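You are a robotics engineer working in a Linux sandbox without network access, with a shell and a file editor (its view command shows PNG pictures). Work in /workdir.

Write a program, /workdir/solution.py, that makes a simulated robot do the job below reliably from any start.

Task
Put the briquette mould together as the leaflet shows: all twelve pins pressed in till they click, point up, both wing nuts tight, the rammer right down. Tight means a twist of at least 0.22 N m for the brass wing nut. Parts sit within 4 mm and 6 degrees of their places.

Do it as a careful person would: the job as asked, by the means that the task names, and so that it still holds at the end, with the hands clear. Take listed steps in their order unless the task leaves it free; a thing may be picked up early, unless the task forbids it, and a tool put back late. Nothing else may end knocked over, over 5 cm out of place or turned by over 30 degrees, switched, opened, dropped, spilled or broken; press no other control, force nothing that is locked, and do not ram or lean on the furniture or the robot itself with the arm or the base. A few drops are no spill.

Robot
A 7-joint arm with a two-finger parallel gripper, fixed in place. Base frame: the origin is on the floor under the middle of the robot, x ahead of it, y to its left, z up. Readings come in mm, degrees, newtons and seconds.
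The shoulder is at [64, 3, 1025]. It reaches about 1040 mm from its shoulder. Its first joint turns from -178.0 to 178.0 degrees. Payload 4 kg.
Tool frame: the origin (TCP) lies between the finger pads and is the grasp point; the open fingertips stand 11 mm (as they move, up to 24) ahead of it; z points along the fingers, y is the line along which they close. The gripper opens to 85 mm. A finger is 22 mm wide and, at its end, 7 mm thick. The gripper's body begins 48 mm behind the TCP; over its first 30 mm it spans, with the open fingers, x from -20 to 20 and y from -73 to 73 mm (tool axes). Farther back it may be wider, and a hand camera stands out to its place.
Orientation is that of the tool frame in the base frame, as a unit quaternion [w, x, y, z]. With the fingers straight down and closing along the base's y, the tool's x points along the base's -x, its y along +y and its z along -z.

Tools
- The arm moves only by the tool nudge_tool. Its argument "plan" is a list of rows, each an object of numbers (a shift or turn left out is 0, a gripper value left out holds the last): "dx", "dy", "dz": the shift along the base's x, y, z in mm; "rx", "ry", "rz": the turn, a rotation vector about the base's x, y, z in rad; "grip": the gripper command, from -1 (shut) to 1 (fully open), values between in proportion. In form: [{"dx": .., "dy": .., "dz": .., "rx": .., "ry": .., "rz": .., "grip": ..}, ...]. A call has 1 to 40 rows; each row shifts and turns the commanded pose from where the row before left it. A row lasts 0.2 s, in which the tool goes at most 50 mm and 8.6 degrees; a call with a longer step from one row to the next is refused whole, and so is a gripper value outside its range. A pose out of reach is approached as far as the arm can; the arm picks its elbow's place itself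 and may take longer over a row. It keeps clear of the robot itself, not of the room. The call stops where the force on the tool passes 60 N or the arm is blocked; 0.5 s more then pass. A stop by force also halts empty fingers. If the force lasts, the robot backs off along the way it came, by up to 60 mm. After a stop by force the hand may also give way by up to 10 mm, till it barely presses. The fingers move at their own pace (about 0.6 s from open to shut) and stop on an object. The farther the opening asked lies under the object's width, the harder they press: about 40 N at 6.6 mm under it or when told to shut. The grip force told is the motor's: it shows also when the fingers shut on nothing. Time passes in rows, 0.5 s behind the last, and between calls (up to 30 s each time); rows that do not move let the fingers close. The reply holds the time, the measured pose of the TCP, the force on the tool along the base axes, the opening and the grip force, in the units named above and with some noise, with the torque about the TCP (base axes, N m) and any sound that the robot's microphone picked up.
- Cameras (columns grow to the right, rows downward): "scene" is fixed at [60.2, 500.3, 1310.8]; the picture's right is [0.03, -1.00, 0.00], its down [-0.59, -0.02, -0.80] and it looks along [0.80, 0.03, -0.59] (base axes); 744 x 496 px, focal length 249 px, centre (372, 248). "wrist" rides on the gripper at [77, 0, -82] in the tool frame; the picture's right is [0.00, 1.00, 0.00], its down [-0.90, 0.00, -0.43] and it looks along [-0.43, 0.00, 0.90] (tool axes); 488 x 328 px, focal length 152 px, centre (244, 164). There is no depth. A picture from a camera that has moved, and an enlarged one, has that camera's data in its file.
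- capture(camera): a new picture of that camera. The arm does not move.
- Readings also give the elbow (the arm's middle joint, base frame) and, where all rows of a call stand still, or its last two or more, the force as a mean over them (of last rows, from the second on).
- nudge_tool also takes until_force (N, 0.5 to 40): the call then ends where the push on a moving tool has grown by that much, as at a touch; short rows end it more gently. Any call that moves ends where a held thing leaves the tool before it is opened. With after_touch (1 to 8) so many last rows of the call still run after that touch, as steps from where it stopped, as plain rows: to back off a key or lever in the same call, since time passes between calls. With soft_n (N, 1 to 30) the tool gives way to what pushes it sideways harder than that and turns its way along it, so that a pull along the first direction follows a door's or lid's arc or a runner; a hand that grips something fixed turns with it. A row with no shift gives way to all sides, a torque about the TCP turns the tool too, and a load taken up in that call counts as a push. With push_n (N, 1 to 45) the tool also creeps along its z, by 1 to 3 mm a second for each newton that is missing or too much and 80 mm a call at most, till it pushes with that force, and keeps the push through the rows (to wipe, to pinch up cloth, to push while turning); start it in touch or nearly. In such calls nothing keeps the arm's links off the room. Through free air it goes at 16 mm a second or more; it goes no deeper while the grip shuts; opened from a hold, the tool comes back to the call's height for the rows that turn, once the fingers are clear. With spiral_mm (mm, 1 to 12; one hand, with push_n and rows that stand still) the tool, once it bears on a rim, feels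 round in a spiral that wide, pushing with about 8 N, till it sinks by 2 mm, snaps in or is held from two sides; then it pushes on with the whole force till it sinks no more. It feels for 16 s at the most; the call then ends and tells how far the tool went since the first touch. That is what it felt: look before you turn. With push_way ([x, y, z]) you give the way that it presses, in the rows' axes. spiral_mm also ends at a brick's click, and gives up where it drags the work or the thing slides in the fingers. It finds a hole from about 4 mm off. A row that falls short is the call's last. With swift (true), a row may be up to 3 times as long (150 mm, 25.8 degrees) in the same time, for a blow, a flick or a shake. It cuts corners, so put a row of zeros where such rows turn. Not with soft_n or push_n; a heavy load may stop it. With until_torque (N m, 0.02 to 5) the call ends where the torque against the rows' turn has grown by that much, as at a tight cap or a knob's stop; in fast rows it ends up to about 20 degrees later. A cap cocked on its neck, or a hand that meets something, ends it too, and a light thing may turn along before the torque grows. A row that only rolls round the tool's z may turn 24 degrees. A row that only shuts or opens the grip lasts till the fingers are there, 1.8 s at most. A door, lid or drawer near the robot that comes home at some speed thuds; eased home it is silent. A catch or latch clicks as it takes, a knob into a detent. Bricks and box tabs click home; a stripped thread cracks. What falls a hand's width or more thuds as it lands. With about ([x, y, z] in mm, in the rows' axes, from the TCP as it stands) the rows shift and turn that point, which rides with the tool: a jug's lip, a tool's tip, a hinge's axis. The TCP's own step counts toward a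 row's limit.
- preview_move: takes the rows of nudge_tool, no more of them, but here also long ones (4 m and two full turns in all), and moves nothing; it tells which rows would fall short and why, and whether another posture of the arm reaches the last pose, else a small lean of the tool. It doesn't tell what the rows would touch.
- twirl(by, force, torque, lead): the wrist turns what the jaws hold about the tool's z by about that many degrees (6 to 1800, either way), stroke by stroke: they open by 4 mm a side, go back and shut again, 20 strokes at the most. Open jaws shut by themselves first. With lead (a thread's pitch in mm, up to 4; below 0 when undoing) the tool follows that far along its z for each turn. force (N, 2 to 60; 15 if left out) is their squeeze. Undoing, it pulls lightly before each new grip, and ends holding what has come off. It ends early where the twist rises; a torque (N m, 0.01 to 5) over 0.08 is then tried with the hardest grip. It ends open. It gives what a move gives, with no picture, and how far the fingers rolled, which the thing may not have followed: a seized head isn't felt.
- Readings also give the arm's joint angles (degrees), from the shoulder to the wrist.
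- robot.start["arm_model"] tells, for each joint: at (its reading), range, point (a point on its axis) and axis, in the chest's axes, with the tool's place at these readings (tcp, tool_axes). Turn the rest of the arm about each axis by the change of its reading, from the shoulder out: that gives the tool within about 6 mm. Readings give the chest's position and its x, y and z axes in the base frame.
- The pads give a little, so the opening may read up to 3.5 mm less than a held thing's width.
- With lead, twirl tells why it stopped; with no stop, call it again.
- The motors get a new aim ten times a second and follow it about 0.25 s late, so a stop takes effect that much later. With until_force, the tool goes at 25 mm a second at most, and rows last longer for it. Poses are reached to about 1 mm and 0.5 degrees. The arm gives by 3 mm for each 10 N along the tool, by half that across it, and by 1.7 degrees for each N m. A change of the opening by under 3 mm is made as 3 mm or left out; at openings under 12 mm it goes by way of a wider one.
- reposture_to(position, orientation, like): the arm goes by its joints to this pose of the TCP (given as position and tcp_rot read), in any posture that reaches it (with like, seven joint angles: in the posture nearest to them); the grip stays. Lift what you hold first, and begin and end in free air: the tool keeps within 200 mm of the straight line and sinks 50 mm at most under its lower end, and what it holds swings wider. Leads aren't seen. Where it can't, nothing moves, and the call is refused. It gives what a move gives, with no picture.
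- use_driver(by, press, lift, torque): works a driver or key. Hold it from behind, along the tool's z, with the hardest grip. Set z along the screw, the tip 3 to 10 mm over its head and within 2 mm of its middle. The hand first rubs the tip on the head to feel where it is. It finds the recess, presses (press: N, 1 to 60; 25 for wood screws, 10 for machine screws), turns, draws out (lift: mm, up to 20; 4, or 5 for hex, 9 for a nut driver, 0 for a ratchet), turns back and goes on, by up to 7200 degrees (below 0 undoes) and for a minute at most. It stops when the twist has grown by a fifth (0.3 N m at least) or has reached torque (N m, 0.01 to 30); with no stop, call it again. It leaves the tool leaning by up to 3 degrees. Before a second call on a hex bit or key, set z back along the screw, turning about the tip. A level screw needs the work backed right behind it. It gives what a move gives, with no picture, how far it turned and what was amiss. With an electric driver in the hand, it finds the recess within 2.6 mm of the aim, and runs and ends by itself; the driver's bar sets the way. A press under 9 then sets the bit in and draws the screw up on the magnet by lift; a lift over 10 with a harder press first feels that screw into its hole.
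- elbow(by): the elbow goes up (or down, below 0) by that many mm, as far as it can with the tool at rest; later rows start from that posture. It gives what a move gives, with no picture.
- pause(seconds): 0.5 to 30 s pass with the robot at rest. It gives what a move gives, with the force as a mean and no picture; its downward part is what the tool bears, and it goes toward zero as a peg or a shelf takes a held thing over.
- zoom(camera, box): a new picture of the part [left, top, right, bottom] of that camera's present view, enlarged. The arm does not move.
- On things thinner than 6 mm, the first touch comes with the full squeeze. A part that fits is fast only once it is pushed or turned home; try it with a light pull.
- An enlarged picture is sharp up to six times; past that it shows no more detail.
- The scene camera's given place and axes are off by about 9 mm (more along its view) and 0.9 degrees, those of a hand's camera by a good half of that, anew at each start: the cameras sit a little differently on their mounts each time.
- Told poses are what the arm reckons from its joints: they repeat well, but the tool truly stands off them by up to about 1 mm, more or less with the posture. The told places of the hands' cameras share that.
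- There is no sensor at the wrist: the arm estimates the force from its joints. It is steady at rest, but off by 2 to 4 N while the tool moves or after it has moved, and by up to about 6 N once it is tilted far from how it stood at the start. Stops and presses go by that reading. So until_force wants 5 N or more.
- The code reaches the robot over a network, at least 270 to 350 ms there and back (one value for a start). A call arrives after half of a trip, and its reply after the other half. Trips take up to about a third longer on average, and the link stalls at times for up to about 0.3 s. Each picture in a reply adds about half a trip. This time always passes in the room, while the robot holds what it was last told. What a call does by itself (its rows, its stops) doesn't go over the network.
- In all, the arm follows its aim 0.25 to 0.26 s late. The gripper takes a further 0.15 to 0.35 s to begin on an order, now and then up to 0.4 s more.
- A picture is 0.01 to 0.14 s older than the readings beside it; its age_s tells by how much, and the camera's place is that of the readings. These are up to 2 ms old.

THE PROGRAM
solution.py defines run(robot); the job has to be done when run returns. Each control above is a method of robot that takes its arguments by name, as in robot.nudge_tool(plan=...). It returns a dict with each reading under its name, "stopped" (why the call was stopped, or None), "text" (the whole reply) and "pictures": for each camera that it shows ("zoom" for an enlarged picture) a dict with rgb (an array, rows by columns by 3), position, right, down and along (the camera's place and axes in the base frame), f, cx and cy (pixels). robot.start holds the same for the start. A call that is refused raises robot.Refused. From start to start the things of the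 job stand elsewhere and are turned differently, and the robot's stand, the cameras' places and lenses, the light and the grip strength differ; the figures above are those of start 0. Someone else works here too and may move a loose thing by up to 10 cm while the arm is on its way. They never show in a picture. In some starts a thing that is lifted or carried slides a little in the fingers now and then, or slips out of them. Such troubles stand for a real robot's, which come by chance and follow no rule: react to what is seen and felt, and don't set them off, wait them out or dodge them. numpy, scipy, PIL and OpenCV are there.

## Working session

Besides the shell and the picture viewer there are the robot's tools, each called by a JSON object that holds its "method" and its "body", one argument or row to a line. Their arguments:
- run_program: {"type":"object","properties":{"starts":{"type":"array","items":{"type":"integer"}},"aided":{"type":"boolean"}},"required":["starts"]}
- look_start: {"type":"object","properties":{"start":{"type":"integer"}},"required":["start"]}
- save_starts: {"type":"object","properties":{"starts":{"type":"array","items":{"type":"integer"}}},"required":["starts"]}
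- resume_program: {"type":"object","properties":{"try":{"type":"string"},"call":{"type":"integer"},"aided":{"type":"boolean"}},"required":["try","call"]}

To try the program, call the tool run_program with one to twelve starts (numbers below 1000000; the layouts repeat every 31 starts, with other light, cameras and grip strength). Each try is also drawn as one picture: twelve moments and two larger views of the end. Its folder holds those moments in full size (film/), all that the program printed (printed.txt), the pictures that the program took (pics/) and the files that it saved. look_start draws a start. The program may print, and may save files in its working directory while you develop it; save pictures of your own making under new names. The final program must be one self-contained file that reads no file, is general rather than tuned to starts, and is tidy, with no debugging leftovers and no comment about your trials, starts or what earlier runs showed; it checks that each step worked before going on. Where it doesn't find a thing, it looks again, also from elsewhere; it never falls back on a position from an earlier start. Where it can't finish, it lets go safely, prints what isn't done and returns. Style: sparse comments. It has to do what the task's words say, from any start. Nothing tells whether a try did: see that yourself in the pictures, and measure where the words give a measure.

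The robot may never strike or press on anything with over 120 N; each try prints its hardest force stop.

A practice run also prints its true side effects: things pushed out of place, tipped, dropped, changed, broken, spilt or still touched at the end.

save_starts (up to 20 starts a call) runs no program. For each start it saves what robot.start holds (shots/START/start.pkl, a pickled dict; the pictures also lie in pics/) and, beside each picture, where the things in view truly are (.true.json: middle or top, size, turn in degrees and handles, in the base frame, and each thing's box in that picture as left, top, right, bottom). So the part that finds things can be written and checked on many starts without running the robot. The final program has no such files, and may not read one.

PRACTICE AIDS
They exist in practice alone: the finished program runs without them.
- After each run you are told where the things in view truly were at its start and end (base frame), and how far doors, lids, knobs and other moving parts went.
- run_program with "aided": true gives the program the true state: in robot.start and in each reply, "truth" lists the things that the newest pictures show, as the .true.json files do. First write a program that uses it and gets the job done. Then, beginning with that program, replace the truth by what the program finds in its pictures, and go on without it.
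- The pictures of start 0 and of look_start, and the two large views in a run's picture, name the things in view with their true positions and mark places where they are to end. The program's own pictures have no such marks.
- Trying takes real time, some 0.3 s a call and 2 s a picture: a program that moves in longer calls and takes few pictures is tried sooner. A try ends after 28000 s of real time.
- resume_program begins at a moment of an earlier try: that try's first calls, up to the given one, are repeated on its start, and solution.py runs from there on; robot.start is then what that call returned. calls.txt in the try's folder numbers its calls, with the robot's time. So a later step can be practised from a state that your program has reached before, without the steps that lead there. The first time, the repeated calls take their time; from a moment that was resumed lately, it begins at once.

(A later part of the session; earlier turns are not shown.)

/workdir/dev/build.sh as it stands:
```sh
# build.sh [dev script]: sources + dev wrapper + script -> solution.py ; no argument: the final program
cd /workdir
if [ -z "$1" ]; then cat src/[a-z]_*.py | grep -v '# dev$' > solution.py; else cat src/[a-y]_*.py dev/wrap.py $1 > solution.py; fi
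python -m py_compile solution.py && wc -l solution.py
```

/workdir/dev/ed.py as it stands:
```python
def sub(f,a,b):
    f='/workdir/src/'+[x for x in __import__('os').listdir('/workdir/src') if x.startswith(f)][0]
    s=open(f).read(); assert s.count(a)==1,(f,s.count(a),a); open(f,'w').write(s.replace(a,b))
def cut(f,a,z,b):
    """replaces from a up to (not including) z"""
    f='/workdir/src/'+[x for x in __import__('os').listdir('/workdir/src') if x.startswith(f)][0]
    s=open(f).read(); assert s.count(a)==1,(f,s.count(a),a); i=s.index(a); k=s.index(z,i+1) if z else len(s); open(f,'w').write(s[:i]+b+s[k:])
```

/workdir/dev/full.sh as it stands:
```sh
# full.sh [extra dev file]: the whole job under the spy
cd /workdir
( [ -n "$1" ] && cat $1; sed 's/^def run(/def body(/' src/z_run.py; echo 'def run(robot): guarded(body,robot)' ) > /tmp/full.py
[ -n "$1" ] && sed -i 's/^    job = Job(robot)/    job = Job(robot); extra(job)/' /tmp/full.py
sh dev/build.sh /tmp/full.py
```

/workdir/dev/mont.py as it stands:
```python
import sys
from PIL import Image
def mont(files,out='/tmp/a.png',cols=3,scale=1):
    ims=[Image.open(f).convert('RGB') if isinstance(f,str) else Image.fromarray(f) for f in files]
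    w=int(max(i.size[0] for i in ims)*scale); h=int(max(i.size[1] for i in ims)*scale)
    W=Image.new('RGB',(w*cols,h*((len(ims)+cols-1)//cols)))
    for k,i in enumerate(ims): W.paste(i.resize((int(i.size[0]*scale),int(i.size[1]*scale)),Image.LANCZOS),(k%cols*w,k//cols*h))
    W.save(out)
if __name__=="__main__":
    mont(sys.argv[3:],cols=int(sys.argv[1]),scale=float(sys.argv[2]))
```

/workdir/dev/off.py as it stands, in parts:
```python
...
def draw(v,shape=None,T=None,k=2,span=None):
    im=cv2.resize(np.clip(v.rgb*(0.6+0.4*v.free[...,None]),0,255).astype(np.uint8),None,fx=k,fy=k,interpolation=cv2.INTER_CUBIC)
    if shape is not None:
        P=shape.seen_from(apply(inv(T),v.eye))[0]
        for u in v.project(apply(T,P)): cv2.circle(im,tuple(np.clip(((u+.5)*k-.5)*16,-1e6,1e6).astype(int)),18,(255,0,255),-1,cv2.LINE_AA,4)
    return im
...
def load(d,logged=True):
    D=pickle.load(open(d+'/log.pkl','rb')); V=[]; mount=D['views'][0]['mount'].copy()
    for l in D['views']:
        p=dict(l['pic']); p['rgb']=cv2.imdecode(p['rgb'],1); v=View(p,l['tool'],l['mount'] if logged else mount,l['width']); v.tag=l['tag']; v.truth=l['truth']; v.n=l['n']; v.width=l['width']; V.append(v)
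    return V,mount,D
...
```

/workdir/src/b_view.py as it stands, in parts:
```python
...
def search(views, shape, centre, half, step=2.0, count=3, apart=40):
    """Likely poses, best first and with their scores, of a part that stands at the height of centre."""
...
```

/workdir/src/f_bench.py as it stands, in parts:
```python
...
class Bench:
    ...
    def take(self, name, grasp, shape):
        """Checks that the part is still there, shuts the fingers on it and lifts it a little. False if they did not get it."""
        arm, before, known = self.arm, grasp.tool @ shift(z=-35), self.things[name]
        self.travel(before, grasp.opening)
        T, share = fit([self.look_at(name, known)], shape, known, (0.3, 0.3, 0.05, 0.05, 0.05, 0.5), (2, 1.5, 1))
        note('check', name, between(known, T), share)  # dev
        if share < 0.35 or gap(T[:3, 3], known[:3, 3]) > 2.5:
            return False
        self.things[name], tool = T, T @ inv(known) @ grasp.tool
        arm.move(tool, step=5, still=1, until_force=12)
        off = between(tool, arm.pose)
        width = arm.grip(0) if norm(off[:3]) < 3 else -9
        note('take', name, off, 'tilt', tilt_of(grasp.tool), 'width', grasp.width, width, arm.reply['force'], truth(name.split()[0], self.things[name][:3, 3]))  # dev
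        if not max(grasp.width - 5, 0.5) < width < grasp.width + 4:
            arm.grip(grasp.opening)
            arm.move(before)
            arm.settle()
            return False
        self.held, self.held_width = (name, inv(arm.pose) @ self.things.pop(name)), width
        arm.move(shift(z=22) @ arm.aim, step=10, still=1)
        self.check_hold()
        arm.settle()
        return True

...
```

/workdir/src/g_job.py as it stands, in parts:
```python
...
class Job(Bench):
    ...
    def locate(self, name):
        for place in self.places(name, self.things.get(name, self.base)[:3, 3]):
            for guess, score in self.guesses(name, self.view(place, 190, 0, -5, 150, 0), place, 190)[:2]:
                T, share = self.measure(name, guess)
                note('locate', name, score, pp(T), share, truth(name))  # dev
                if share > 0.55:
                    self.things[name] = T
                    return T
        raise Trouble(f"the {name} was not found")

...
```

```bash
cd /workdir && cat > /tmp/e6.py <<'E'
exec(open('/workdir/dev/ed.py').read())
sub('f_','if share < 0.35 or gap','if share < 0.28 or gap')
sub('g_','''                if share > 0.55:
                    self.things[name] = T''','''                if share > 0.46:
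                    self.things[name] = T''')
E
python /tmp/e6.py; cat > dev/rep.py <<'E'
# rep.py RUN... : the unusual events and the end state
import sys,pickle,re,numpy as np
for d in sys.argv[1:]:
    print('=====',d); L=open(d+'/notes.txt').read().split('\n')
    for l in L:
        if re.search(r'SNAG|DROP|SABOT|Trace|Error|home|measure pin|right pin',l): print(l[:170])
    cp=[re.match(r'\[(\d+) (\d+)\] == checkpoint (\d+)',l) for l in L]; print('steps',' '.join('%s:%s'%(m[3],m[1]) for m in cp if m))
    print(' | '.join(re.sub(r'\[\d+ \d+\] tighten ','',l).split('[(')[0].replace('  ',' ')[:60] for l in L if '] tighten' in l))
    print('stud',[l.split()[3:5] for l in L if '] stud' in l],'slip',[l.split()[6] for l in L if '] slip on' in l],'knob',[l.split()[3] for l in L if '] knob' in l],'ins',sum('] in ' in l for l in L))
    D=pickle.load(open(d+'/log.pkl','rb')); last={}
    for n,name,kw,r in D['calls']:
        for t in r.get('truth') or []:
            if 'nut' in t['name'] and t['centre'][2]>840: last[(round(t['centre'][0]/40),round(t['centre'][1]/40))]=(n,t['centre'])
    print('nuts',list(last.values()),'max force',max(np.linalg.norm(c[3].get('force',0)) for c in D['calls']).round(),'heard',{str(c[3].get('heard'))[:40] for c in D['calls']})
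E
sh dev/full.sh
```

```text
1949 solution.py
```

{"method": "run_program", "body": {
  "starts": [1,2,3,5,6,8],
  "aided": true
}}

```text
start 1: the program ran to its end; ended at 1340 s after 607 calls; force stops 0; side effects: none; picture: runs/025_start1/film.png
truly, at the start (base frame, mm): briquette lifter middle [654.0, 166.0, 767.0], turned -45.0 degrees; mould barrel middle [890.0, 89.0, 784.0], turned -36.0 degrees; coal rammer middle [498.0, 612.0, 805.0], turned -151.0 degrees; core pin middle [251.0, 492.0, 789.0], turned -45.0 degrees; core pin middle [282.0, 460.0, 789.0], turned -45.0 degrees; core pin middle [313.0, 429.0, 789.0], turned -45.0 degrees; core pin middle [344.0, 398.0, 789.0], turned -45.0 degrees; core pin middle [286.0, 527.0, 789.0], turned -45.0 degrees; core pin middle [317.0, 496.0, 789.0], turned -45.0 degrees; core pin middle [348.0, 465.0, 789.0], turned -45.0 degrees; core pin middle [380.0, 434.0, 789.0], turned -45.0 degrees; core pin middle [322.0, 562.0, 789.0], turned -45.0 degrees; core pin middle [353.0, 531.0, 789.0], turned -45.0 degrees; core pin middle [384.0, 500.0, 789.0], turned -45.0 degrees; core pin middle [415.0, 469.0, 789.0], turned -45.0 degrees; brass wing nut middle [674.0, -3.0, 755.0], turned 19.0 degrees
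truly, at the end (base frame, mm): briquette lifter middle [502.0, 318.0, 787.0], turned -44.0 degrees; mould barrel middle [502.0, 318.0, 809.0], turned -46.0 degrees; coal rammer middle [502.0, 317.0, 830.0], turned -135.0 degrees; core pin middle [516.0, 284.0, 794.0], turned -47.0 degrees; core pin middle [516.0, 352.0, 793.0], turned -43.0 degrees; core pin middle [487.0, 318.0, 793.0], turned -45.0 degrees; core pin middle [517.0, 318.0, 793.0], turned -44.0 degrees; core pin middle [488.0, 284.0, 794.0], turned -43.0 degrees; core pin middle [488.0, 352.0, 795.0], turned -47.0 degrees; core pin middle [502.0, 303.0, 795.0], turned -45.0 degrees; core pin middle [502.0, 333.0, 793.0], turned -46.0 degrees; core pin middle [468.0, 304.0, 794.0], turned -49.0 degrees; core pin middle [468.0, 332.0, 793.0], turned -42.0 degrees; core pin middle [536.0, 304.0, 793.0], turned -42.0 degrees; core pin middle [536.0, 332.0, 793.0], turned -48.0 degrees; brass wing nut middle [446.0, 375.0, 858.0], turned -129.0 degrees
The mould is assembled.

start 2: the program ran to its end; ended at 1275 s after 560 calls; force stops 0; side effects: none; picture: runs/025_start2/film.png
truly, at the start (base frame, mm): briquette lifter middle [654.0, 237.0, 767.0], turned -45.0 degrees; mould barrel middle [848.0, 248.0, 784.0], turned -45.0 degrees; coal rammer middle [443.0, 639.0, 805.0], turned -110.0 degrees; core pin middle [251.0, 562.0, 789.0], turned -45.0 degrees; core pin middle [282.0, 531.0, 789.0], turned -45.0 degrees; core pin middle [313.0, 500.0, 789.0], turned -45.0 degrees; core pin middle [344.0, 469.0, 789.0], turned -45.0 degrees; core pin middle [286.0, 598.0, 789.0], turned -45.0 degrees; core pin middle [317.0, 567.0, 789.0], turned -45.0 degrees;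 core pin middle [348.0, 535.0, 789.0], turned -45.0 degrees; core pin middle [380.0, 504.0, 789.0], turned -45.0 degrees; core pin middle [321.0, 633.0, 789.0], turned -45.0 degrees; core pin middle [353.0, 602.0, 789.0], turned -45.0 degrees; core pin middle [384.0, 571.0, 789.0], turned -45.0 degrees; core pin middle [415.0, 540.0, 789.0], turned -45.0 degrees; brass wing nut middle [733.0, 89.0, 755.0], turned 106.0 degrees
truly, at the end (base frame, mm): briquette lifter middle [502.0, 389.0, 787.0], turned -44.0 degrees; mould barrel middle [502.0, 389.0, 809.0], turned -45.0 degrees; coal rammer middle [501.0, 389.0, 830.0], turned -135.0 degrees; core pin middle [516.0, 355.0, 793.0], turned -48.0 degrees; core pin middle [516.0, 423.0, 793.0], turned -43.0 degrees; core pin middle [487.0, 389.0, 793.0], turned -45.0 degrees; core pin middle [517.0, 389.0, 793.0], turned -44.0 degrees; core pin middle [488.0, 355.0, 794.0], turned -41.0 degrees; core pin middle [488.0, 423.0, 793.0], turned -53.0 degrees; core pin middle [502.0, 374.0, 793.0], turned -45.0 degrees; core pin middle [502.0, 404.0, 793.0], turned -46.0 degrees; core pin middle [468.0, 375.0, 793.0], turned -49.0 degrees; core pin middle [468.0, 403.0, 793.0], turned -42.0 degrees; core pin middle [536.0, 375.0, 793.0], turned -41.0 degrees; core pin middle [536.0, 403.0, 793.0], turned -48.0 degrees; brass wing nut middle [559.0, 332.0, 858.0], turned 124.0 degrees
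The mould is assembled.

start 3: the program ran to its end; ended at 480 s after 236 calls; force stops 0; side effects: none; picture: runs/025_start3/film.png
truly, at the start (base frame, mm): briquette lifter middle [654.0, 166.0, 767.0], turned -45.0 degrees; mould barrel middle [864.0, 130.0, 784.0], turned 128.0 degrees; coal rammer middle [495.0, 573.0, 805.0], turned 14.0 degrees; core pin middle [251.0, 492.0, 789.0], turned -45.0 degrees; core pin middle [282.0, 460.0, 789.0], turned -45.0 degrees; core pin middle [313.0, 429.0, 789.0], turned -45.0 degrees; core pin middle [344.0, 398.0, 789.0], turned -45.0 degrees; core pin middle [286.0, 527.0, 789.0], turned -45.0 degrees; core pin middle [317.0, 496.0, 789.0], turned -45.0 degrees; core pin middle [348.0, 465.0, 789.0], turned -45.0 degrees; core pin middle [380.0, 434.0, 789.0], turned -45.0 degrees; core pin middle [322.0, 562.0, 789.0], turned -45.0 degrees; core pin middle [353.0, 531.0, 789.0], turned -45.0 degrees; core pin middle [384.0, 500.0, 789.0], turned -45.0 degrees; core pin middle [415.0, 469.0, 789.0], turned -45.0 degrees; brass wing nut middle [777.0, -24.0, 755.0], turned -134.0 degrees
truly, at the end (base frame, mm): briquette lifter middle [654.0, 166.0, 767.0], turned -45.0 degrees; mould barrel middle [864.0, 130.0, 784.0], turned 128.0 degrees; coal rammer middle [495.0, 573.0, 805.0], turned 14.0 degrees; core pin middle [516.0, 285.0, 793.0], turned -46.0 degrees; core pin middle [516.0, 352.0, 793.0], turned -45.0 degrees; core pin middle [487.0, 318.0, 794.0], turned -45.0 degrees; core pin middle [517.0, 318.0, 793.0], turned -44.0 degrees; core pin middle [546.0, 447.0, 753.0], turned 132.0 degrees; core pin middle [488.0, 352.0, 794.0], turned -46.0 degrees; core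 pin middle [502.0, 303.0, 793.0], turned -38.0 degrees; core pin middle [502.0, 333.0, 794.0], turned -46.0 degrees; core pin middle [488.0, 285.0, 794.0], turned -43.0 degrees; core pin middle [468.0, 332.0, 794.0], turned -43.0 degrees; core pin middle [536.0, 305.0, 794.0], turned -44.0 degrees; core pin middle [536.0, 332.0, 793.0], turned -45.0 degrees; brass wing nut middle [775.0, -26.0, 755.0], turned -134.0 degrees
Could not press in the pins: a pin is missing or out of the fingers' reach.
Not done: press in the pins; put the lifter over the pins; find the wing nuts; put the barrel on; put on the first wing nut; put on the second wing nut; tighten the second wing nut; tighten the first wing nut; check the second wing nut; push the rammer right down.

start 5: the program ran to its end; ended at 1825 s after 930 calls; force stops 0; side effects: none; picture: runs/025_start5/film.png
truly, at the start (base frame, mm): briquette lifter middle [689.0, 272.0, 767.0], turned -45.0 degrees; mould barrel middle [926.0, 188.0, 784.0], turned 51.0 degrees; coal rammer middle [505.0, 673.0, 805.0], turned 163.0 degrees; core pin middle [286.0, 598.0, 789.0], turned -45.0 degrees; core pin middle [317.0, 566.0, 789.0], turned -45.0 degrees; core pin middle [349.0, 535.0, 789.0], turned -45.0 degrees; core pin middle [380.0, 504.0, 789.0], turned -45.0 degrees; core pin middle [322.0, 633.0, 789.0], turned -45.0 degrees; core pin middle [353.0, 602.0, 789.0], turned -45.0 degrees; core pin middle [384.0, 571.0, 789.0], turned -45.0 degrees; core pin middle [415.0, 540.0, 789.0], turned -45.0 degrees; core pin middle [357.0, 668.0, 789.0], turned -45.0 degrees; core pin middle [388.0, 637.0, 789.0], turned -45.0 degrees; core pin middle [419.0, 606.0, 789.0], turned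 -45.0 degrees; core pin middle [450.0, 575.0, 789.0], turned -45.0 degrees; brass wing nut middle [770.0, 121.0, 755.0], turned 13.0 degrees
truly, at the end (base frame, mm): briquette lifter middle [689.0, 272.0, 767.0], turned -45.0 degrees; mould barrel middle [926.0, 188.0, 784.0], turned 51.0 degrees; coal rammer middle [505.0, 673.0, 805.0], turned 163.0 degrees; core pin middle [746.0, 206.0, 753.0], turned 174.0 degrees; core pin middle [655.0, 554.0, 753.0], turned -140.0 degrees; core pin middle [518.0, 420.0, 794.0], turned -48.0 degrees; core pin middle [548.0, 418.0, 794.0], turned -47.0 degrees; core pin middle [713.0, 198.0, 753.0], turned -38.0 degrees; core pin middle [625.0, 328.0, 753.0], turned -27.0 degrees; core pin middle [532.0, 404.0, 793.0], turned -48.0 degrees; core pin middle [533.0, 434.0, 794.0], turned -46.0 degrees; core pin middle [278.0, 689.0, 753.0], turned -26.0 degrees; core pin middle [592.0, 487.0, 764.0], turned -67.0 degrees; core pin middle [568.0, 431.0, 794.0], turned -85.0 degrees; core pin middle [558.0, 424.0, 773.0], turned 28.0 degrees; brass wing nut middle [768.0, 120.0, 755.0], turned 13.0 degrees
Could not press in the pins: the pin 4 slipped from the fingers.
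Not done: press in the pins; put the lifter over the pins; find the wing nuts; put the barrel on; put on the first wing nut; put on the second wing nut; tighten the second wing nut; tighten the first wing nut; check the second wing nut; push the rammer right down.

start 6: the program ran to its end; ended at 1165 s after 498 calls; force stops 0; side effects: none; picture: runs/025_start6/film.png
truly, at the start (base frame, mm): briquette lifter middle [548.0, 204.0, 767.0], turned -138.0 degrees; mould barrel middle [791.0, 230.0, 784.0], turned -146.0 degrees; coal rammer middle [389.0, 659.0, 805.0], turned -9.0 degrees; core pin middle [180.0, 562.0, 789.0], turned -45.0 degrees; core pin middle [211.0, 531.0, 789.0], turned -45.0 degrees; core pin middle [243.0, 500.0, 789.0], turned -45.0 degrees; core pin middle [274.0, 469.0, 789.0], turned -45.0 degrees; core pin middle [216.0, 598.0, 789.0], turned -45.0 degrees; core pin middle [247.0, 566.0, 789.0], turned -45.0 degrees; core pin middle [278.0, 535.0, 789.0], turned -45.0 degrees; core pin middle [309.0, 504.0, 789.0], turned -45.0 degrees; core pin middle [251.0, 633.0, 789.0], turned -45.0 degrees; core pin middle [282.0, 602.0, 789.0], turned -45.0 degrees; core pin middle [313.0, 571.0, 789.0], turned -45.0 degrees; core pin middle [344.0, 540.0, 789.0], turned -45.0 degrees; brass wing nut middle [626.0, 83.0, 755.0], turned -157.0 degrees
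truly, at the end (base frame, mm): briquette lifter middle [431.0, 389.0, 787.0], turned -45.0 degrees; mould barrel middle [431.0, 389.0, 809.0], turned -45.0 degrees; coal rammer middle [389.0, 659.0, 805.0], turned -9.0 degrees; core pin middle [397.0, 403.0, 793.0], turned -43.0 degrees; core pin middle [465.0, 403.0, 793.0], turned -47.0 degrees; core pin middle [416.0, 389.0, 794.0], turned -45.0 degrees; core pin middle [446.0, 389.0, 793.0], turned -44.0 degrees; core pin middle [398.0, 376.0, 794.0], turned -49.0 degrees; core pin middle [465.0, 375.0, 793.0], turned -44.0 degrees; core pin middle [445.0, 423.0, 793.0], turned -44.0 degrees; core pin middle [431.0, 404.0, 793.0], turned -46.0 degrees; core pin middle [417.0, 355.0, 794.0], turned -42.0 degrees; core pin middle [445.0, 355.0, 795.0], turned -48.0 degrees; core pin middle [417.0, 423.0, 795.0], turned -47.0 degrees; core pin middle [431.0, 374.0, 794.0], turned -45.0 degrees; brass wing nut middle [488.0, 332.0, 859.0], turned -31.0 degrees
Could not put on the second wing nut: the hand was stopped on its way.
Not done: put on the second wing nut; tighten the second wing nut; tighten the first wing nut; check the second wing nut; push the rammer right down.

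start 8: the program ran to its end; ended at 2135 s after 987 calls; force stops 0; side effects: none; picture: runs/025_start8/film.png
truly, at the start (base frame, mm): briquette lifter middle [738.0, 184.0, 767.0], turned 34.0 degrees; mould barrel middle [1020.0, 150.0, 784.0], turned -38.0 degrees; coal rammer middle [601.0, 626.0, 805.0], turned -96.0 degrees; core pin middle [357.0, 527.0, 789.0], turned -45.0 degrees; core pin middle [388.0, 496.0, 789.0], turned -45.0 degrees; core pin middle [419.0, 465.0, 789.0], turned -45.0 degrees; core pin middle [450.0, 434.0, 789.0], turned -45.0 degrees; core pin middle [392.0, 562.0, 789.0], turned -45.0 degrees; core pin middle [423.0, 531.0, 789.0], turned -45.0 degrees; core pin middle [454.0, 500.0, 789.0], turned -45.0 degrees; core pin middle [486.0, 469.0, 789.0], turned -45.0 degrees; core pin middle [428.0, 598.0, 789.0], turned -45.0 degrees; core pin middle [459.0, 567.0, 789.0], turned -45.0 degrees; core pin middle [490.0, 535.0, 789.0], turned -45.0 degrees; core pin middle [521.0, 504.0, 789.0], turned -45.0 degrees; brass wing nut middle [811.0, -12.0, 745.0], turned 112.0 degrees
truly, at the end (base frame, mm): briquette lifter middle [738.0, 184.0, 767.0], turned 34.0 degrees; mould barrel middle [1020.0, 150.0, 784.0], turned -38.0 degrees; coal rammer middle [602.0, 626.0, 805.0], turned -96.0 degrees; core pin middle [597.0, 363.0, 797.0], turned -54.0 degrees; core pin middle [622.0, 387.0, 795.0], turned -42.0 degrees; core pin middle [642.0, 368.0, 793.0], turned -52.0 degrees; core pin middle [584.0, 381.0, 798.0], turned -64.0 degrees; core pin middle [595.0, 389.0, 794.0], turned -48.0 degrees; core pin middle [608.0, 339.0, 793.0], turned -45.0 degrees; core pin middle [609.0, 371.0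, 794.0], turned -46.0 degrees; core pin middle [622.0, 320.0, 793.0], turned 9.0 degrees; core pin middle [642.0, 340.0, 794.0], turned -42.0 degrees; core pin middle [545.0, 370.0, 773.0], turned -120.0 degrees; core pin middle [593.0, 352.0, 794.0], turned -44.0 degrees; brass wing nut middle [810.0, -12.0, 745.0], turned 114.0 degrees; briquette mould foot middle [608.0, 354.0, 803.0], turned -45.0 degrees
Could not press in the pins: the hand was stopped on its way.
Not done: press in the pins; put the lifter over the pins; find the wing nuts; put the barrel on; put on the first wing nut; put on the second wing nut; tighten the second wing nut; tighten the first wing nut; check the second wing nut; push the rammer right down.
```

```bash
cd /workdir; python dev/rep.py runs/025_start*
```

```text
===== runs/025_start1
[563 1251] DROP rammer [495.2 534.4 885.3] stopped in row 6: the held thing left the tool; the commanded pose is now the measured one [([497.0, 606.0, 805.0], -150.0, 0)]
[563 1251] SNAG the rammer slipped from the fingers
[577 1278] DROP rammer [496.4 604.2 887.9] stopped in row 4: the held thing left the tool; the commanded pose is now the measured one [([499.0, 607.0, 805.0], -151.0, 0)]
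[577 1278] SNAG the rammer slipped from the fingers
steps 0:3 1:20 2:26 3:28 4:172 5:209 6:225 7:272 8:385 9:488 10:505 11:535 12:548 13:605
[5.1 6.6 9.1] 16.8  | [-0.3 1.5 3.6] 16.4 []  | [ 1.1 4.6 6.1 4.7 13.8] 17.6 []  | [13.1] 17.2 
stud [['-4.52', 'True'], ['-4.05', 'True']] slip ['-0.35', '0.45', '1.24', '4.11'] knob ['0.6'] ins 12
nuts [(606, [446.0, 375.0, 858.0])] max force 8.0 heard {'snap', 'None'}
===== runs/025_start2
steps 0:3 1:20 2:26 3:28 4:172 5:197 6:213 7:260 8:366 9:481 10:502 11:522 12:535 13:559
[3.6 3.5 6. 5.2 5.5 7. ] 16.5 []  | [-1.2 5.2 11.2] 17.2  | [11.1] 17.2 [] 
stud [['-6.0', 'True'], ['-7.06', 'True']] slip ['-0.06', '-0.18', '0.31', '2.61'] knob ['0.2'] ins 12
nuts [(560, [559.0, 332.0, 858.0])] max force 8.0 heard {'snap', 'None'}
===== runs/025_start3
[69 144] DROP pin 4 [348.2 461.  856.3] None [([251.0, 492.0, 789.0], -45.0, 0), ([282.0, 460.0, 789.0], -45.0, 0), ([487.0, 318.0, 794.0], -45.0, 1), ([286.0, 527.0, 789
[69 144] SNAG the pin 4 slipped from the fingers
[82 168] measure pin True 0.83 (array([347.1, 464.3, 789.6]), 1) [([348.0, 464.0, 789.0], -38.0, 0)]
[172 346] DROP pin 10 [411.3 346.4 865. ] stopped in row 12: the held thing left the tool; the commanded pose is now the measured one [([516.0, 285.0, 793.0], -46.0, 0), 
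[172 346] SNAG the pin 10 slipped from the fingers
[185 369] measure pin False 0.65 (array([393.4, 390.9, 770.4]), 86) [([394.0, 390.0, 771.0], -164.0, 87)]
[203 404] measure pin False 0.6 (array([393.5, 391. , 769.4]), 88) [([394.0, 390.0, 771.0], -164.0, 87)]
[203 404] right pin pin 0 (6, np.float64(-8.0), 90, array([-60., 121., -21.]))
[219 440] measure pin False 0.59 (array([544. , 446.9, 752. ]), 90) [([545.0, 447.0, 753.0], 133.0, 90)]
[219 440] right pin pin 0 (0, np.float64(-7.5), 90, array([-60., 121., -21.]))
[235 474] measure pin False 0.51 (array([547.5, 448.8, 754.8]), 90) [([546.0, 447.0, 753.0], 132.0, 90)]
[235 474] right pin pin 0 None
steps 0:3 1:20 2:26 3:28

stud [] slip [] knob [] ins 11
nuts [] max force 8.0 heard {'snap', 'None'}
===== runs/025_start5
[82 175] DROP pin 0 [612.2 438.9 873.1] stopped in row 12: the held thing left the tool; the commanded pose is now the measured one [([523.0, 424.0, 794.0], -44.0, 1), ([
[82 175] SNAG the pin 0 slipped from the fingers
[95 199] measure pin False 0.6 (array([572.3, 430.6, 772.4]), 90) [([552.0, 424.0, 794.0], -45.0, 1), ([572.0, 432.0, 773.0], 17.0, 90)]
[101 212] measure pin False 0.64 (array([572.2, 430.8, 772.4]), 90) [([552.0, 424.0, 794.0], -45.0, 1), ([572.0, 432.0, 773.0], 17.0, 90)]
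[101 212] right pin pin 0 (42, np.float64(-6.0), 0, array([-380.,  -38.,  -21.]))
[112 242] measure pin False 0.59 (array([571.6, 433. , 772.4]), 90) [([552.0, 424.0, 794.0], -44.0, 1), ([572.0, 432.0, 773.0], 17.0, 90)]
[112 242] right pin pin 0 (42, np.float64(-6.0), 0, array([-380.,  -38.,  -21.]))
[123 270] measure pin False 0.46 (array([562.8, 446.6, 772.4]), 90) [([568.0, 425.0, 773.0], 14.0, 90)]
[123 270] right pin pin 0 (10, np.float64(-6.1), 90, array([-380.,  -38.,  -21.]))
[135 297] measure pin False 0.47 (array([562.5, 447.6, 772.4]), 90) []
[135 297] right pin pin 0 (12, np.float64(-6.5), 90, array([-380.,  -38.,  -21.]))
[143 316] measure pin False 0.46 (array([565.8, 434.5, 772.4]), 90) []
[143 316] right pin pin 0 (24, np.float64(-5.9), 0, array([-380.,  -38.,  -21.]))
[154 344] measure pin False 0.58 (array([568.5, 423.9, 771.8]), 91) [([568.0, 425.0, 773.0], 14.0, 90)]
[154 344] right pin pin 0 (38, np.float64(-2.7), 0, array([-380.,  -38.,  -21.]))
[165 372] measure pin False 0.6 (array([568.2, 424.5, 772.4]), 90) [([549.0, 418.0, 794.0], -48.0, 0), ([568.0, 425.0, 773.0], 14.0, 90)]
[165 372] right pin pin 0 (24, np.float64(-5.3), 0, array([-380.,  -38.,  -21.]))
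[176 400] measure pin False 0.55 (array([568.3, 424.4, 772.4]), 90) [([549.0, 418.0, 794.0], -48.0, 0), ([568.0, 425.0, 773.0], 14.0, 90)]
[176 400] right pin pin 0 (24, np.float64(-5.3), 0, array([-380.,  -38.,  -21.]))
[190 438] measure pin False 0.67 (array([568.2, 424.2, 771.1]), 91) [([549.0, 418.0, 794.0], -48.0, 0), ([568.0, 425.0, 773.0], 14.0, 90)]
[190 438] right pin pin 0 None
[209 477] home 5 False 15.9
[221 500] measure pin False 0.61 (array([560.1, 421.6, 772.4]), 90) [([577.0, 434.0, 809.0], -52.0, 0), ([549.0, 418.0, 794.0], -48.0, 0), ([560.0, 423.0, 773.0], 15.0, 9
[227 513] measure pin False 0.6 (array([560.2, 421.7, 772.4]), 90) [([577.0, 434.0, 809.0], -52.0, 0), ([549.0, 418.0, 794.0], -48.0, 0), ([560.0, 423.0, 773.0], 15.0, 90
[227 513] right pin pin 1 None
[277 600] SNAG a pin did not find its hole
[301 644] measure pin False 0.54 (array([558.6, 423.4, 772.4]), 90) [([548.0, 418.0, 794.0], -47.0, 2), ([569.0, 432.0, 794.0], -85.0, 1), ([558.0, 425.0, 773.0], 27.0, 9
[301 644] right pin pin 1 None
[307 660] measure pin False 0.26 (array([565.8, 428.8, 772.4]), 90) [([548.0, 418.0, 794.0], -47.0, 2), ([569.0, 432.0, 794.0], -85.0, 1), ([558.0, 425.0, 773.0], 27.0, 9
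[374 777] SNAG a pin did not find its hole
[404 836] measure pin False 0.63 (array([625.1, 327.9, 751.8]), 90) [([625.0, 328.0, 753.0], -27.0, 90)]
[418 863] measure pin True 0.52 (array([536.8, 422.2, 808.1]), 1) [([519.0, 420.0, 794.0], -48.0, 0), ([548.0, 418.0, 794.0], -47.0, 1), ([533.0, 404.0, 793.0], -48.0, 0)
[424 876] measure pin False 0.26 (array([548.5, 249.1, 743.9]), 89) []
[430 888] measure pin False 0.28 (array([514.6, 284.2, 740.4]), 90) []
[491 995] SNAG a pin did not find its hole
[529 1069] measure pin False 0.59 (array([744.5, 206.7, 751.1]), 91) [([745.0, 207.0, 753.0], 175.0, 90)]
[546 1103] DROP pin 6 [389.3 638.  856.1] stopped in row 3: the held thing left the tool; the commanded pose is now the measured one [([322.0, 633.0, 789.0], -45.0, 0), (
[546 1103] SNAG the pin 6 slipped from the fingers
[559 1127] measure pin True 0.92 (array([388.3, 637. , 788.2]), 0) [([388.0, 637.0, 789.0], -42.0, 0)]
[577 1160] DROP pin 3 [389.4 638.3 856.1] stopped in row 1: the held thing left the tool; the commanded pose is now the measured one [([322.0, 633.0, 789.0], -45.0, 0), (
[577 1160] SNAG the pin 3 slipped from the fingers
[590 1183] measure pin True 0.84 (array([388.1, 637.2, 788.8]), 0) [([388.0, 638.0, 789.0], -41.0, 0)]
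[657 1301] home 6 False -42.4
[669 1324] measure pin False 0.72 (array([591.1, 486. , 764.4]), 111) [([592.0, 487.0, 764.0], -67.0, 111)]
[731 1432] SNAG a pin did not find its hole
[769 1507] measure pin False 0.52 (array([714.5, 203. , 754.2]), 87) [([716.0, 205.0, 755.0], -33.0, 87)]
[830 1614] SNAG a pin did not find its hole
[848 1650] measure pin False 0.77 (array([278.4, 689.3, 751.8]), 90) [([278.0, 689.0, 753.0], -26.0, 90)]
[874 1699] measure pin False 0.74 (array([592. , 486.7, 763.5]), 111) [([592.0, 487.0, 764.0], -67.0, 111)]
[874 1699] right pin pin 3 None
[898 1750] measure pin False 0.52 (array([625. , 327.9, 751.8]), 90) [([625.0, 328.0, 753.0], -27.0, 90)]
[898 1750] right pin pin 0 None
[922 1802] measure pin False 0.63 (array([716.2, 204.1, 751.8]), 90) [([716.0, 204.0, 755.0], -32.0, 88)]
[922 1802] right pin pin 4 (8, np.float64(-6.8), 90, array([134.,  96., -21.]))
[928 1822] DROP pin 4 [709.2 193.7 893.5] stopped in row 6: the held thing left the tool; the commanded pose is now the measured one [([746.0, 206.0, 753.0], 174.0, 90), 
[928 1822] SNAG the pin 4 slipped from the fingers
steps 0:3 1:20 2:26 3:28

stud [] slip [] knob [] ins 91
nuts [] max force 35.0 heard {'snap', 'thud', 'None'}
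===== runs/025_start6
[271 558] SNAG the hand was stopped on its way
[274 561] SNAG the hand was stopped on its way
[277 564] SNAG the hand was stopped on its way
[384 842] SNAG the hand was stopped on its way
[398 882] SNAG the hand was stopped on its way
[412 921] SNAG the hand was stopped on its way
[426 961] SNAG the hand was stopped on its way
[440 1002] SNAG the hand was stopped on its way
[454 1042] SNAG the hand was stopped on its way
[468 1082] SNAG the hand was stopped on its way
[482 1122] SNAG the hand was stopped on its way
[496 1162] SNAG the hand was stopped on its way
steps 0:3 1:20 2:26 3:28 4:172 5:207 6:223 7:251 8:353

stud [['-6.67', 'True']] slip ['0.29', '-0.41', '0.55'] knob [] ins 12
nuts [(498, [488.0, 332.0, 859.0])] max force 8.0 heard {'snap', 'None'}
===== runs/025_start8
[82 180] SNAG the pin 4 met something on its way
[94 207] SNAG the pin 4 met something on its way
[106 235] SNAG the pin 4 met something on its way
[118 262] SNAG the pin 4 met something on its way
[119 265] DROP pin 4 [498.4 510.7 873.7] stopped in row 12: the held thing left the tool; the commanded pose is now the measured one [([357.0, 527.0, 789.0], -45.0, 0), (
[132 290] measure pin True 0.81 (array([534.3, 479.6, 788.4]), 0) [([534.0, 480.0, 789.0], -50.0, 0)]
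[138 304] DROP pin 1 [678.  365.6 875.9] stopped in row 12: the held thing left the tool; the commanded pose is now the measured one [([608.0, 339.0, 794.0], -45.0, 0), (
[138 304] SNAG the pin 1 slipped from the fingers
[151 328] measure pin True 0.85 (array([666. , 364.4, 809. ]), 0) [([666.0, 364.0, 809.0], -51.0, 0)]
[156 338] DROP pin 1 [667.4 364.6 876.9] stopped in row 3: the held thing left the tool; the commanded pose is now the measured one [([608.0, 339.0, 794.0], -45.0, 0), ([
[156 338] SNAG the pin 1 slipped from the fingers
[175 373] measure pin True 0.85 (array([419.2, 464.8, 788.7]), 0) [([419.0, 465.0, 789.0], -45.0, 0)]
[181 389] SNAG the pin 1 met something on its way
[193 416] SNAG the pin 1 met something on its way
[205 445] SNAG the pin 1 met something on its way
[217 472] SNAG the pin 1 met something on its way
[229 499] SNAG the pin 1 met something on its way
[241 523] DROP pin 1 [470.6 530.8 897.9] stopped in row 9: the held thing left the tool; the commanded pose is now the measured one [([357.0, 527.0, 789.0], -45.0, 0), ([
[241 523] SNAG the pin 1 slipped from the fingers
[254 547] measure pin True 0.89 (array([437.5, 554.7, 804.9]), 0) [([437.0, 555.0, 805.0], -51.0, 0)]
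[260 563] SNAG the pin 1 met something on its way
[272 590] SNAG the pin 1 met something on its way
[284 617] SNAG the pin 1 met something on its way
[322 692] measure pin True 0.75 (array([387.9, 495.9, 789.1]), 1) [([388.0, 496.0, 789.0], -45.0, 0)]
[378 808] measure pin True 0.36 (array([450.1, 434.7, 797.4]), 5) [([450.0, 434.0, 789.0], -45.0, 0)]
[384 820] measure pin True 0.46 (array([357.8, 527.3, 790.2]), 5) [([357.0, 527.0, 789.0], -45.0, 0)]
[414 883] measure pin True 0.77 (array([356.7, 527.1, 781.7]), 1) [([357.0, 527.0, 789.0], -45.0, 0)]
[430 918] home 8 False -40.8
[442 942] measure pin False 0.28 (array([465.8, 332.6, 744.6]), 90) []
[518 1089] measure pin True 0.62 (array([610.8, 355.1, 794.6]), 6) [([592.0, 364.0, 801.0], -56.0, 28), ([608.0, 339.0, 793.0], -45.0, 0), ([609.0, 370.0, 794.0], -45.0, 
[535 1142] SNAG the hand was stopped on its way
[563 1199] measure pin True 0.63 (array([615.2, 356.6, 795.1]), 6) [([592.0, 364.0, 801.0], -56.0, 28), ([608.0, 339.0, 793.0], -45.0, 0), ([609.0, 370.0, 794.0], -45.0, 
[563 1199] right pin pin 0 None
[605 1287] measure pin False 0.69 (array([694.1, 320.1, 772.4]), 90) [([694.0, 321.0, 773.0], 33.0, 90)]
[622 1345] SNAG the hand was stopped on its way
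[650 1403] measure pin False 0.64 (array([694.1, 320.1, 772.4]), 90) [([694.0, 321.0, 773.0], 33.0, 90)]
[650 1403] right pin pin 1 (33, np.float64(-7.5), 0, array([-380.,    1.,  -20.]))
[708 1533] home 8 False -32.0
[723 1567] measure pin False 0.38 (array([553.5, 373.7, 772.4]), 90) [([554.0, 376.0, 786.0], 60.0, 71)]
[741 1602] measure pin False 0.5 (array([555.6, 374. , 781.2]), 78) [([554.0, 376.0, 786.0], 60.0, 71)]
[747 1616] measure pin False 0.47 (array([555.2, 374.1, 779.1]), 80) [([554.0, 376.0, 786.0], 60.0, 71)]
[747 1616] right pin pin 1 (4, np.float64(-3.9), 90, array([-380.,    1.,  -20.]))
[764 1654] measure pin True 0.7 (array([446.1, 434.3, 783.1]), 9) [([445.0, 434.0, 790.0], -53.0, 8)]
[770 1668] measure pin False 0.7 (array([554.1, 375.3, 785.3]), 70) [([554.0, 375.0, 786.0], 60.0, 71)]
[770 1668] right pin pin 1 (29, np.float64(-8.0), 0, array([-380.,    1.,  -20.]))
[797 1735] home 8 False -26.6
[809 1759] measure pin False 0.29 (array([467.8, 330.4, 745.3]), 90) []
[827 1796] measure pin True 0.65 (array([626.3, 353.7, 792.3]), 6) [([642.0, 368.0, 793.0], -52.0, 0), ([626.0, 353.0, 794.0], -45.0, 5), ([642.0, 340.0, 794.0], -42.0, 0
[852 1846] home 8 False -36.1
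[864 1870] measure pin False 0.79 (array([545.1, 369.8, 772.4]), 90) [([545.0, 370.0, 773.0], -120.0, 90)]
[870 1883] measure pin False 0.3 (array([469.6, 328.5, 746.2]), 91) []
[888 1919] measure pin False 0.82 (array([545.1, 369.8, 772.4]), 90) [([545.0, 370.0, 773.0], -120.0, 90)]
[888 1919] right pin pin 1 (8, np.float64(-5.9), 90, array([-380.,    1.,  -20.]))
[917 1982] measure pin False 0.78 (array([545.1, 369.7, 772.4]), 90) [([545.0, 370.0, 773.0], -120.0, 90)]
[917 1982] right pin pin 1 (8, np.float64(-5.9), 90, array([-380.,    1.,  -20.]))
[946 2045] measure pin False 0.81 (array([545.1, 369.6, 772.4]), 90) [([545.0, 370.0, 773.0], -120.0, 90)]
[946 2045] right pin pin 1 (8, np.float64(-5.6), 90, array([-380.,    1.,  -20.]))
[963 2084] measure pin True 0.57 (array([629.7, 357.2, 792. ]), 7) [([642.0, 368.0, 793.0], -52.0, 0), ([626.0, 353.0, 794.0], -45.0, 4), ([642.0, 340.0, 794.0], -42.0, 0
[981 2120] measure pin False 0.83 (array([545.2, 369.6, 772.4]), 90) [([545.0, 370.0, 773.0], -120.0, 90)]
[981 2120] right pin pin 1 (8, np.float64(-5.6), 90, array([-380.,    1.,  -20.]))
steps 0:3 1:20 2:26 3:28

stud [] slip [] knob [] ins 20
nuts [] max force 21.0 heard {'snap', 'None'}
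```

```bash
cd /workdir && cat > /tmp/j6.py <<'E'
import pickle,sys,numpy as np,re
np.set_printoptions(precision=0,suppress=True,linewidth=200)
exec(open('src/a_geom.py').read())
for d,ns in (('runs/025_start6',(270,273,383,397)),('runs/025_start8',(82,94,181,534,621))):
    D=pickle.load(open(d+'/log.pkl','rb'))
    for n,name,kw,r in D['calls']:
        if n in ns:
            R=Rotation.from_quat(np.roll(r['tcp_rot'],-1)).as_matrix()
            print(d[-6:],n,len(kw['plan']),np.array(r['position']),R[:,2]*100,np.array(r['joint angles']),r['stopped'],[l[:200] for l in r['text'].split('\n') if 'reach' in l])
print()
for d in ['runs/020_start4','runs/021_start0','runs/022_start0','runs/022_start4','runs/025_start1','runs/025_start3','runs/025_start5','runs/025_start8']:
    D=pickle.load(open(d+'/log.pkl','rb')); C={c[0]:c for c in D['calls']}; N=open(d+'/notes.txt').read()
    for m in re.finditer(r'\[(\d+) \d+\] DROP (\S+)',N):
        n=int(m[1]); _,_,kw,r=C[n]
        if '[%d '%n in ''.join(l for l in N.split('\n') if 'SABOT' in l): continue
        k=re.search(r'row (\d+)',r['stopped'] or ''); k=int(k[1]) if k else len(kw['plan'])
        P=np.array([[p['dx'],p['dy'],p['dz']] for p in kw['plan']])
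        print(d[-10:],n,m[2],'row',k,'/',len(P),np.array(r['position']),'w',r['gripper_width'],'steps',np.hypot(P[:,0],P[:,1])[max(k-4,0):k],P[max(k-4,0):k,2],r.get('heard'))
E
python /tmp/j6.py
```

```text
start6 270 19 [544. 264. 840.] [-36. -46. -81.] [ 35.  76.   6.  20.   6. 118. -37.] None ['out of reach, approached as far as the arm can: row 1 (row 1: joint 6 at its end (1 is at the shoulder); short by 9.0 mm and 1.0 degrees)']
start6 273 12 [540. 262. 876.] [-34. -46. -82.] [ 37.  71.  14.  24.   1. 117. -34.] None ['out of reach, approached as far as the arm can: row 1 (row 1: joint 6 at its end (1 is at the shoulder); short by 23.0 mm and 0.0 degrees)']
start6 383 18 [480. 193. 933.] [ 67.  48. -57.] [-34.  40. -67. 145. -20. -41.  65.] None ['out of reach, approached as far as the arm can: row 12 (row 12: joint 4 at its end (1 is at the shoulder); short by 10.0 mm and 5.0 degrees)']
start6 397 17 [478. 194. 937.] [ 67.  45. -59.] [-22.  27. -48. 145.  -5. -36.  41.] None ['out of reach, approached as far as the arm can: row 10 (row 10: joint 4 at its end (1 is at the shoulder); short by 3.0 mm and 2.0 degrees)']
start8 82 17 [678. 366. 874.] [   0.   -0. -100.] [ 31.  77.   1.   2.  -1. 101.  -8.] None ['out of reach, approached as far as the arm can: row 15 (row 15: joint 4 at its end (1 is at the shoulder); short by 7.0 mm and 0.0 degrees)']
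start8 94 25 [679. 366. 873.] [   0.   -0. -100.] [ 31.  77.   1.   2.  -1. 101.  -8.] None ['out of reach, approached as far as the arm can: row 23 (row 23: joint 4 at its end (1 is at the shoulder); short by 7.0 mm and 0.0 degrees)']
start8 181 19 [677. 367. 874.] [  -0.    0. -100.] [ 30.  77.  -2.   2.   2. 101.  -8.] None ['out of reach, approached as far as the arm can: row 17 (row 17: joint 4 at its end (1 is at the shoulder); short by 8.0 mm and 0.0 degrees)']
start8 534 34 [  79.  520. 1013.] [ 99.  -2. -13.] [ 109.   59.  -19.   71.   75.  117. -139.] None ["out of reach, approached as far as the arm can: row 23 (row 23: the arm would meet the robot's body; short by 3.0 mm and 4.0 degrees)"]
start8 621 34 [ 130.  522. 1008.] [ 98. -20.  -5.] [ 109.   64.   -7.   63.   71.  118. -134.] None ["out of reach, approached as far as the arm can: row 25 (row 25: the arm would meet the robot's body; short by 3.0 mm and 5.0 degrees)"]

020_start4 33 pin row 3 / 3 [242. 505. 856.] w 0.0 steps [0. 0. 0.] [9. 9. 9.] None
025_start1 563 rammer row 6 / 20 [495. 534. 885.] w 0.0 steps [23. 23. 23. 23.] [0. 0. 0. 3.] None
025_start1 577 rammer row 4 / 4 [496. 604. 888.] w 0.0 steps [0. 0. 0. 0.] [7. 7. 7. 0.] None
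025_start3 69 pin row 2 / 2 [348. 461. 856.] w 0.3 steps [0. 0.] [14. 14.] None
025_start3 172 pin row 12 / 21 [411. 346. 865.] w 0.0 steps [24. 24. 24. 24.] [0. 5. 0. 0.] None
025_start5 82 pin row 12 / 15 [612. 439. 873.] w 0.0 steps [24. 24. 16.  0.] [ 0.  0. 10.  0.] None
025_start5 546 pin row 3 / 3 [389. 638. 856.] w 0.0 steps [0. 0. 0.] [9. 9. 9.] None
025_start5 577 pin row 1 / 16 [389. 638. 856.] w 0.0 steps [0.] [4.] None
025_start5 928 pin row 6 / 40 [709. 194. 894.] w 0.0 steps [0. 0. 0. 6.] [23. 23.  0.  9.] thud
025_start8 119 pin row 12 / 24 [498. 511. 874.] w 0.0 steps [24. 24. 24. 24.] [0. 0. 0. 0.] None
025_start8 138 pin row 12 / 14 [678. 366. 876.] w 0.0 steps [22. 21.  0. 15.] [ 0. 10.  0.  0.] None
025_start8 156 pin row 3 / 3 [667. 365. 877.] w 0.0 steps [0. 0. 0.] [9. 9. 9.] None
025_start8 241 pin row 9 / 25 [471. 531. 898.] w 0.0 steps [24. 24. 24. 16.] [ -0.  -0.  -6. -24.] None
```

```bash
cd /workdir && sed -n '/^\[101 /,/^\[190 /p' runs/025_start5/notes.txt | grep "check\|take\|SNAG\|base" | cut -c1-130; cat > /tmp/j7.py <<'E'
exec(open('/workdir/dev/off.py').read())
V,m,D=load('runs/025_start5')
S=[v for v in V if 96<v.n<104]; S2=[v for v in V if 117<v.n<125]
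print([(v.n,v.tag) for v in S+S2])
mont([draw(v,k=1) for v in S[:4]+S2[:4]],cols=4,scale=0.75)
E
python /tmp/j7.py
```

```text
[103 224] check pin 0 [-0.1 -0.1 -0.   0.   0.   0. ] 0.49
[104 227] take pin 0 [ 3.3 -9.9 10.9  0.4 -0.1 -0.3] tilt 42.0 width 12.0 -9 [-1.4, -1.4, 3.4] [([523.0, 424.0, 794.0], -44.0, 1),
[114 253] check pin 0 [ 0.2 -0.  -0.   0.   0.   0. ] 0.39
[115 255] take pin 0 [  4.1 -12.3  14.4  -0.1  -0.1  -0.2] tilt 42.0 width 12.0 -9 [-2.0, -1.0, 1.7] [([552.0, 424.0, 794.0], -44.
[125 276] check pin 0 [ 0.  -0.   0.   0.   0.   0.3] 0.34
[127 281] take pin 0 [-0.2 -0.4  0.3  0.   0.1  0. ] tilt 9.99 width 12.0 0.0 [0.2, -0.8, 1.8] [([519.0, 420.0, 794.0], -48.0, 1),
[137 303] check pin 0 [ 0.   0.  -0.  -0.  -0.  -0.2] 0.27
[145 327] check pin 0 [-0.1  0.   0.  -0.  -0.   0.2] 0.39
[146 330] take pin 0 [  3.2 -10.9  26.2   0.1  -0.6  -0.1] tilt 24.0 width 12.0 -9 [0.9, -1.8, 1.0] [([549.0, 419.0, 794.0], -48.0
[156 356] check pin 0 [-0.1 -0.1 -0.   0.   0.  -0.1] 0.63
[157 358] take pin 0 [ 14.8 -11.   53.5   0.2  -0.9  -0.1] tilt 37.65 width 12.0 -9 [-2.2, -0.7, 6.3] [([519.0, 420.0, 794.0], -48
[167 384] check pin 0 [-0.1 -0.   0.   0.   0.  -0. ] 0.34
[168 386] take pin 0 [ 4.1 -9.7 25.2 -0.  -0.3  0.1] tilt 24.0 width 12.0 -9 [-0.3, -0.3, 2.5] [([549.0, 418.0, 794.0], -48.0, 0),
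[178 412] check pin 0 [-0.1 -0.1 -0.   0.   0.   0.1] 0.34
[179 414] take pin 0 [  4.2 -10.2  24.8   0.1  -0.3  -0.1] tilt 24.0 width 12.0 -9 [-0.8, 1.4, 0.7] [([549.0, 418.0, 794.0], -48.0
[(97, 'view/measure_pin'), (99, 'view/measure_pin'), (101, 'view/measure_pin'), (103, 'look_at/take'), (119, 'view/measure_pin'), (121, 'view/measure_pin'), (123, 'view/measure_pin')]
```

View /tmp/a.png

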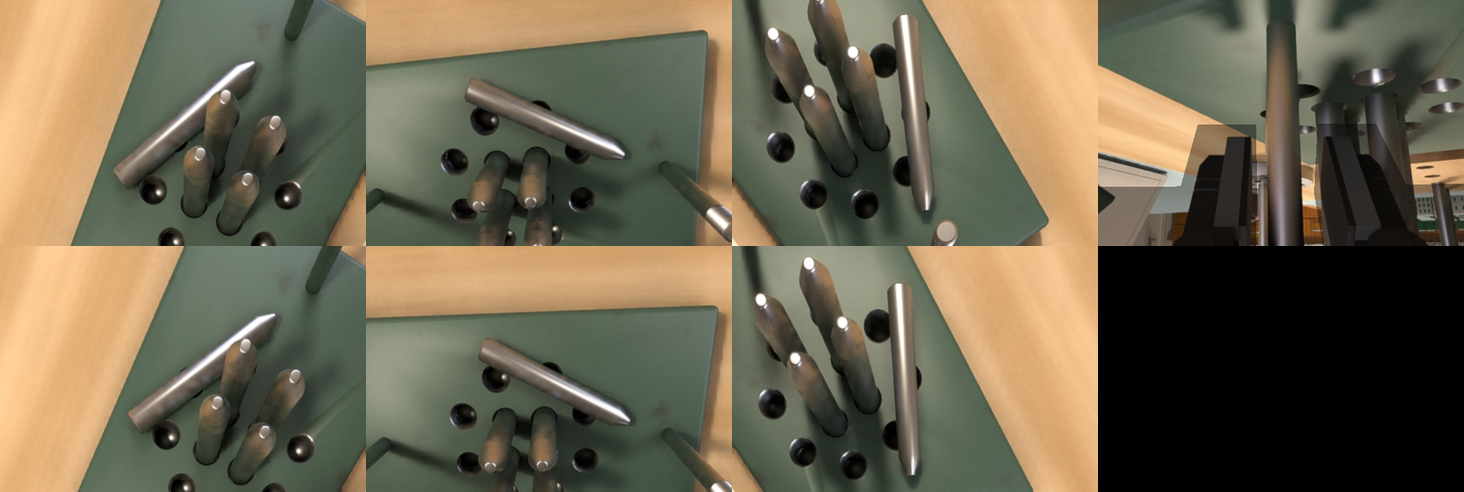

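```bash
cd /workdir && sed -n '/^\[284 /,/^\[442 /p' runs/025_start8/notes.txt | grep -v "\] base" | cut -c1-150 | head -50
```

```text
[284 617] SNAG the pin 1 met something on its way
[287 626] set pin 1 2.65 11.5 [([360.0, 615.0, 790.0], -52.0, 0)]
[292 633] pin pin 1 [-0.1 -0.3 -0. ] 0.33 0.97 tilt 0
[299 650] in 5 6.49  [-0.6, 0.9, 0.6]
[300 652] push snap [ 2.9  1.5 -0.4  0.2 -0.2  0.3] [16.1 39.4 67.6] [-1.3, -0.1, 0.8]
[304 658] pin pin 0 [ 0.8  1.7 -0. ] 0.0 0.09 tilt 10
[322 692] measure pin True 0.75 (array([387.9, 495.9, 789.1]), 1) [([388.0, 496.0, 789.0], -45.0, 0)]
[324 697] pin pin 0 [-0.1  0.3 -0. ] 0.35 0.96 tilt 0
[331 712] in 6 4.47  [1.1, 1.9, 1.4]
[332 714] push snap [ 0.8  0.2  0.1 -0.   0.2  0.2] [-15.4  38.1  65.8] [1.0, 1.3, -4.7]
[336 722] pin pin 7 [-0.5 -0.4 -0. ] 0.04 0.92 tilt 0
[343 738] in 4 2.0  [0.1, -0.8, -1.7]
[344 740] push snap [ 0.8 -0.3 -0.  -0.1 -0.3 -0.2] [38.  15.5 65.2] [-0.3, -0.2, 1.3]
[348 749] pin pin 11 [-0.9  0.4  0. ] 0.05 0.88 tilt 0
[355 764] in 7 0.0 snap [-1.5, 1.4, -7.0]
[356 766] push  [ 0.5  0.8 -0.2  0.2  0.1  0.1] [-37.9  16.4  64.3] [-1.9, 0.1, -1.1]
[360 773] pin pin 3 [ 0.2  0.5 -0. ] 0.0 0.17 tilt 10
[378 808] measure pin True 0.36 (array([450.1, 434.7, 797.4]), 5) [([450.0, 434.0, 789.0], -45.0, 0)]
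[384 820] measure pin True 0.46 (array([357.8, 527.3, 790.2]), 5) [([357.0, 527.0, 789.0], -45.0, 0)]
[392 837] pin pin 10 [-0.7  0.1 -0. ] 0.1 0.93 tilt 6
[399 854] in 11 0.2 snap [-1.7, 1.1, -5.6]
[400 856] push  [ 0.   0.3 -0.1 -0.2 -0.2  0.2] [ 39.2 -16.1  64.8] [-1.4, 0.1, 1.0]
[414 883] measure pin True 0.77 (array([356.7, 527.1, 781.7]), 1) [([357.0, 527.0, 789.0], -45.0, 0)]
[416 890] pin pin 0 [-3.4  2.2  0. ] 0.68 0.94 tilt 0
[423 904] in 8 8.52  [-2.6, -0.5, 0.9]
[424 906] push  [ 0.6  0.5  0.1  0.1 -0.  -0.1] [-37.  -14.7  74.1] [-0.9, -0.1, -0.1]
[429 916] push  [-0.3  0.4  0.1  0.1 -0.  -0. ] [-34.9 -17.5  52.6] [-1.2, 0.2, 2.4]
[430 918] home 8 False -40.8
[442 942] measure pin False 0.28 (array([465.8, 332.6, 744.6]), 90) []
```

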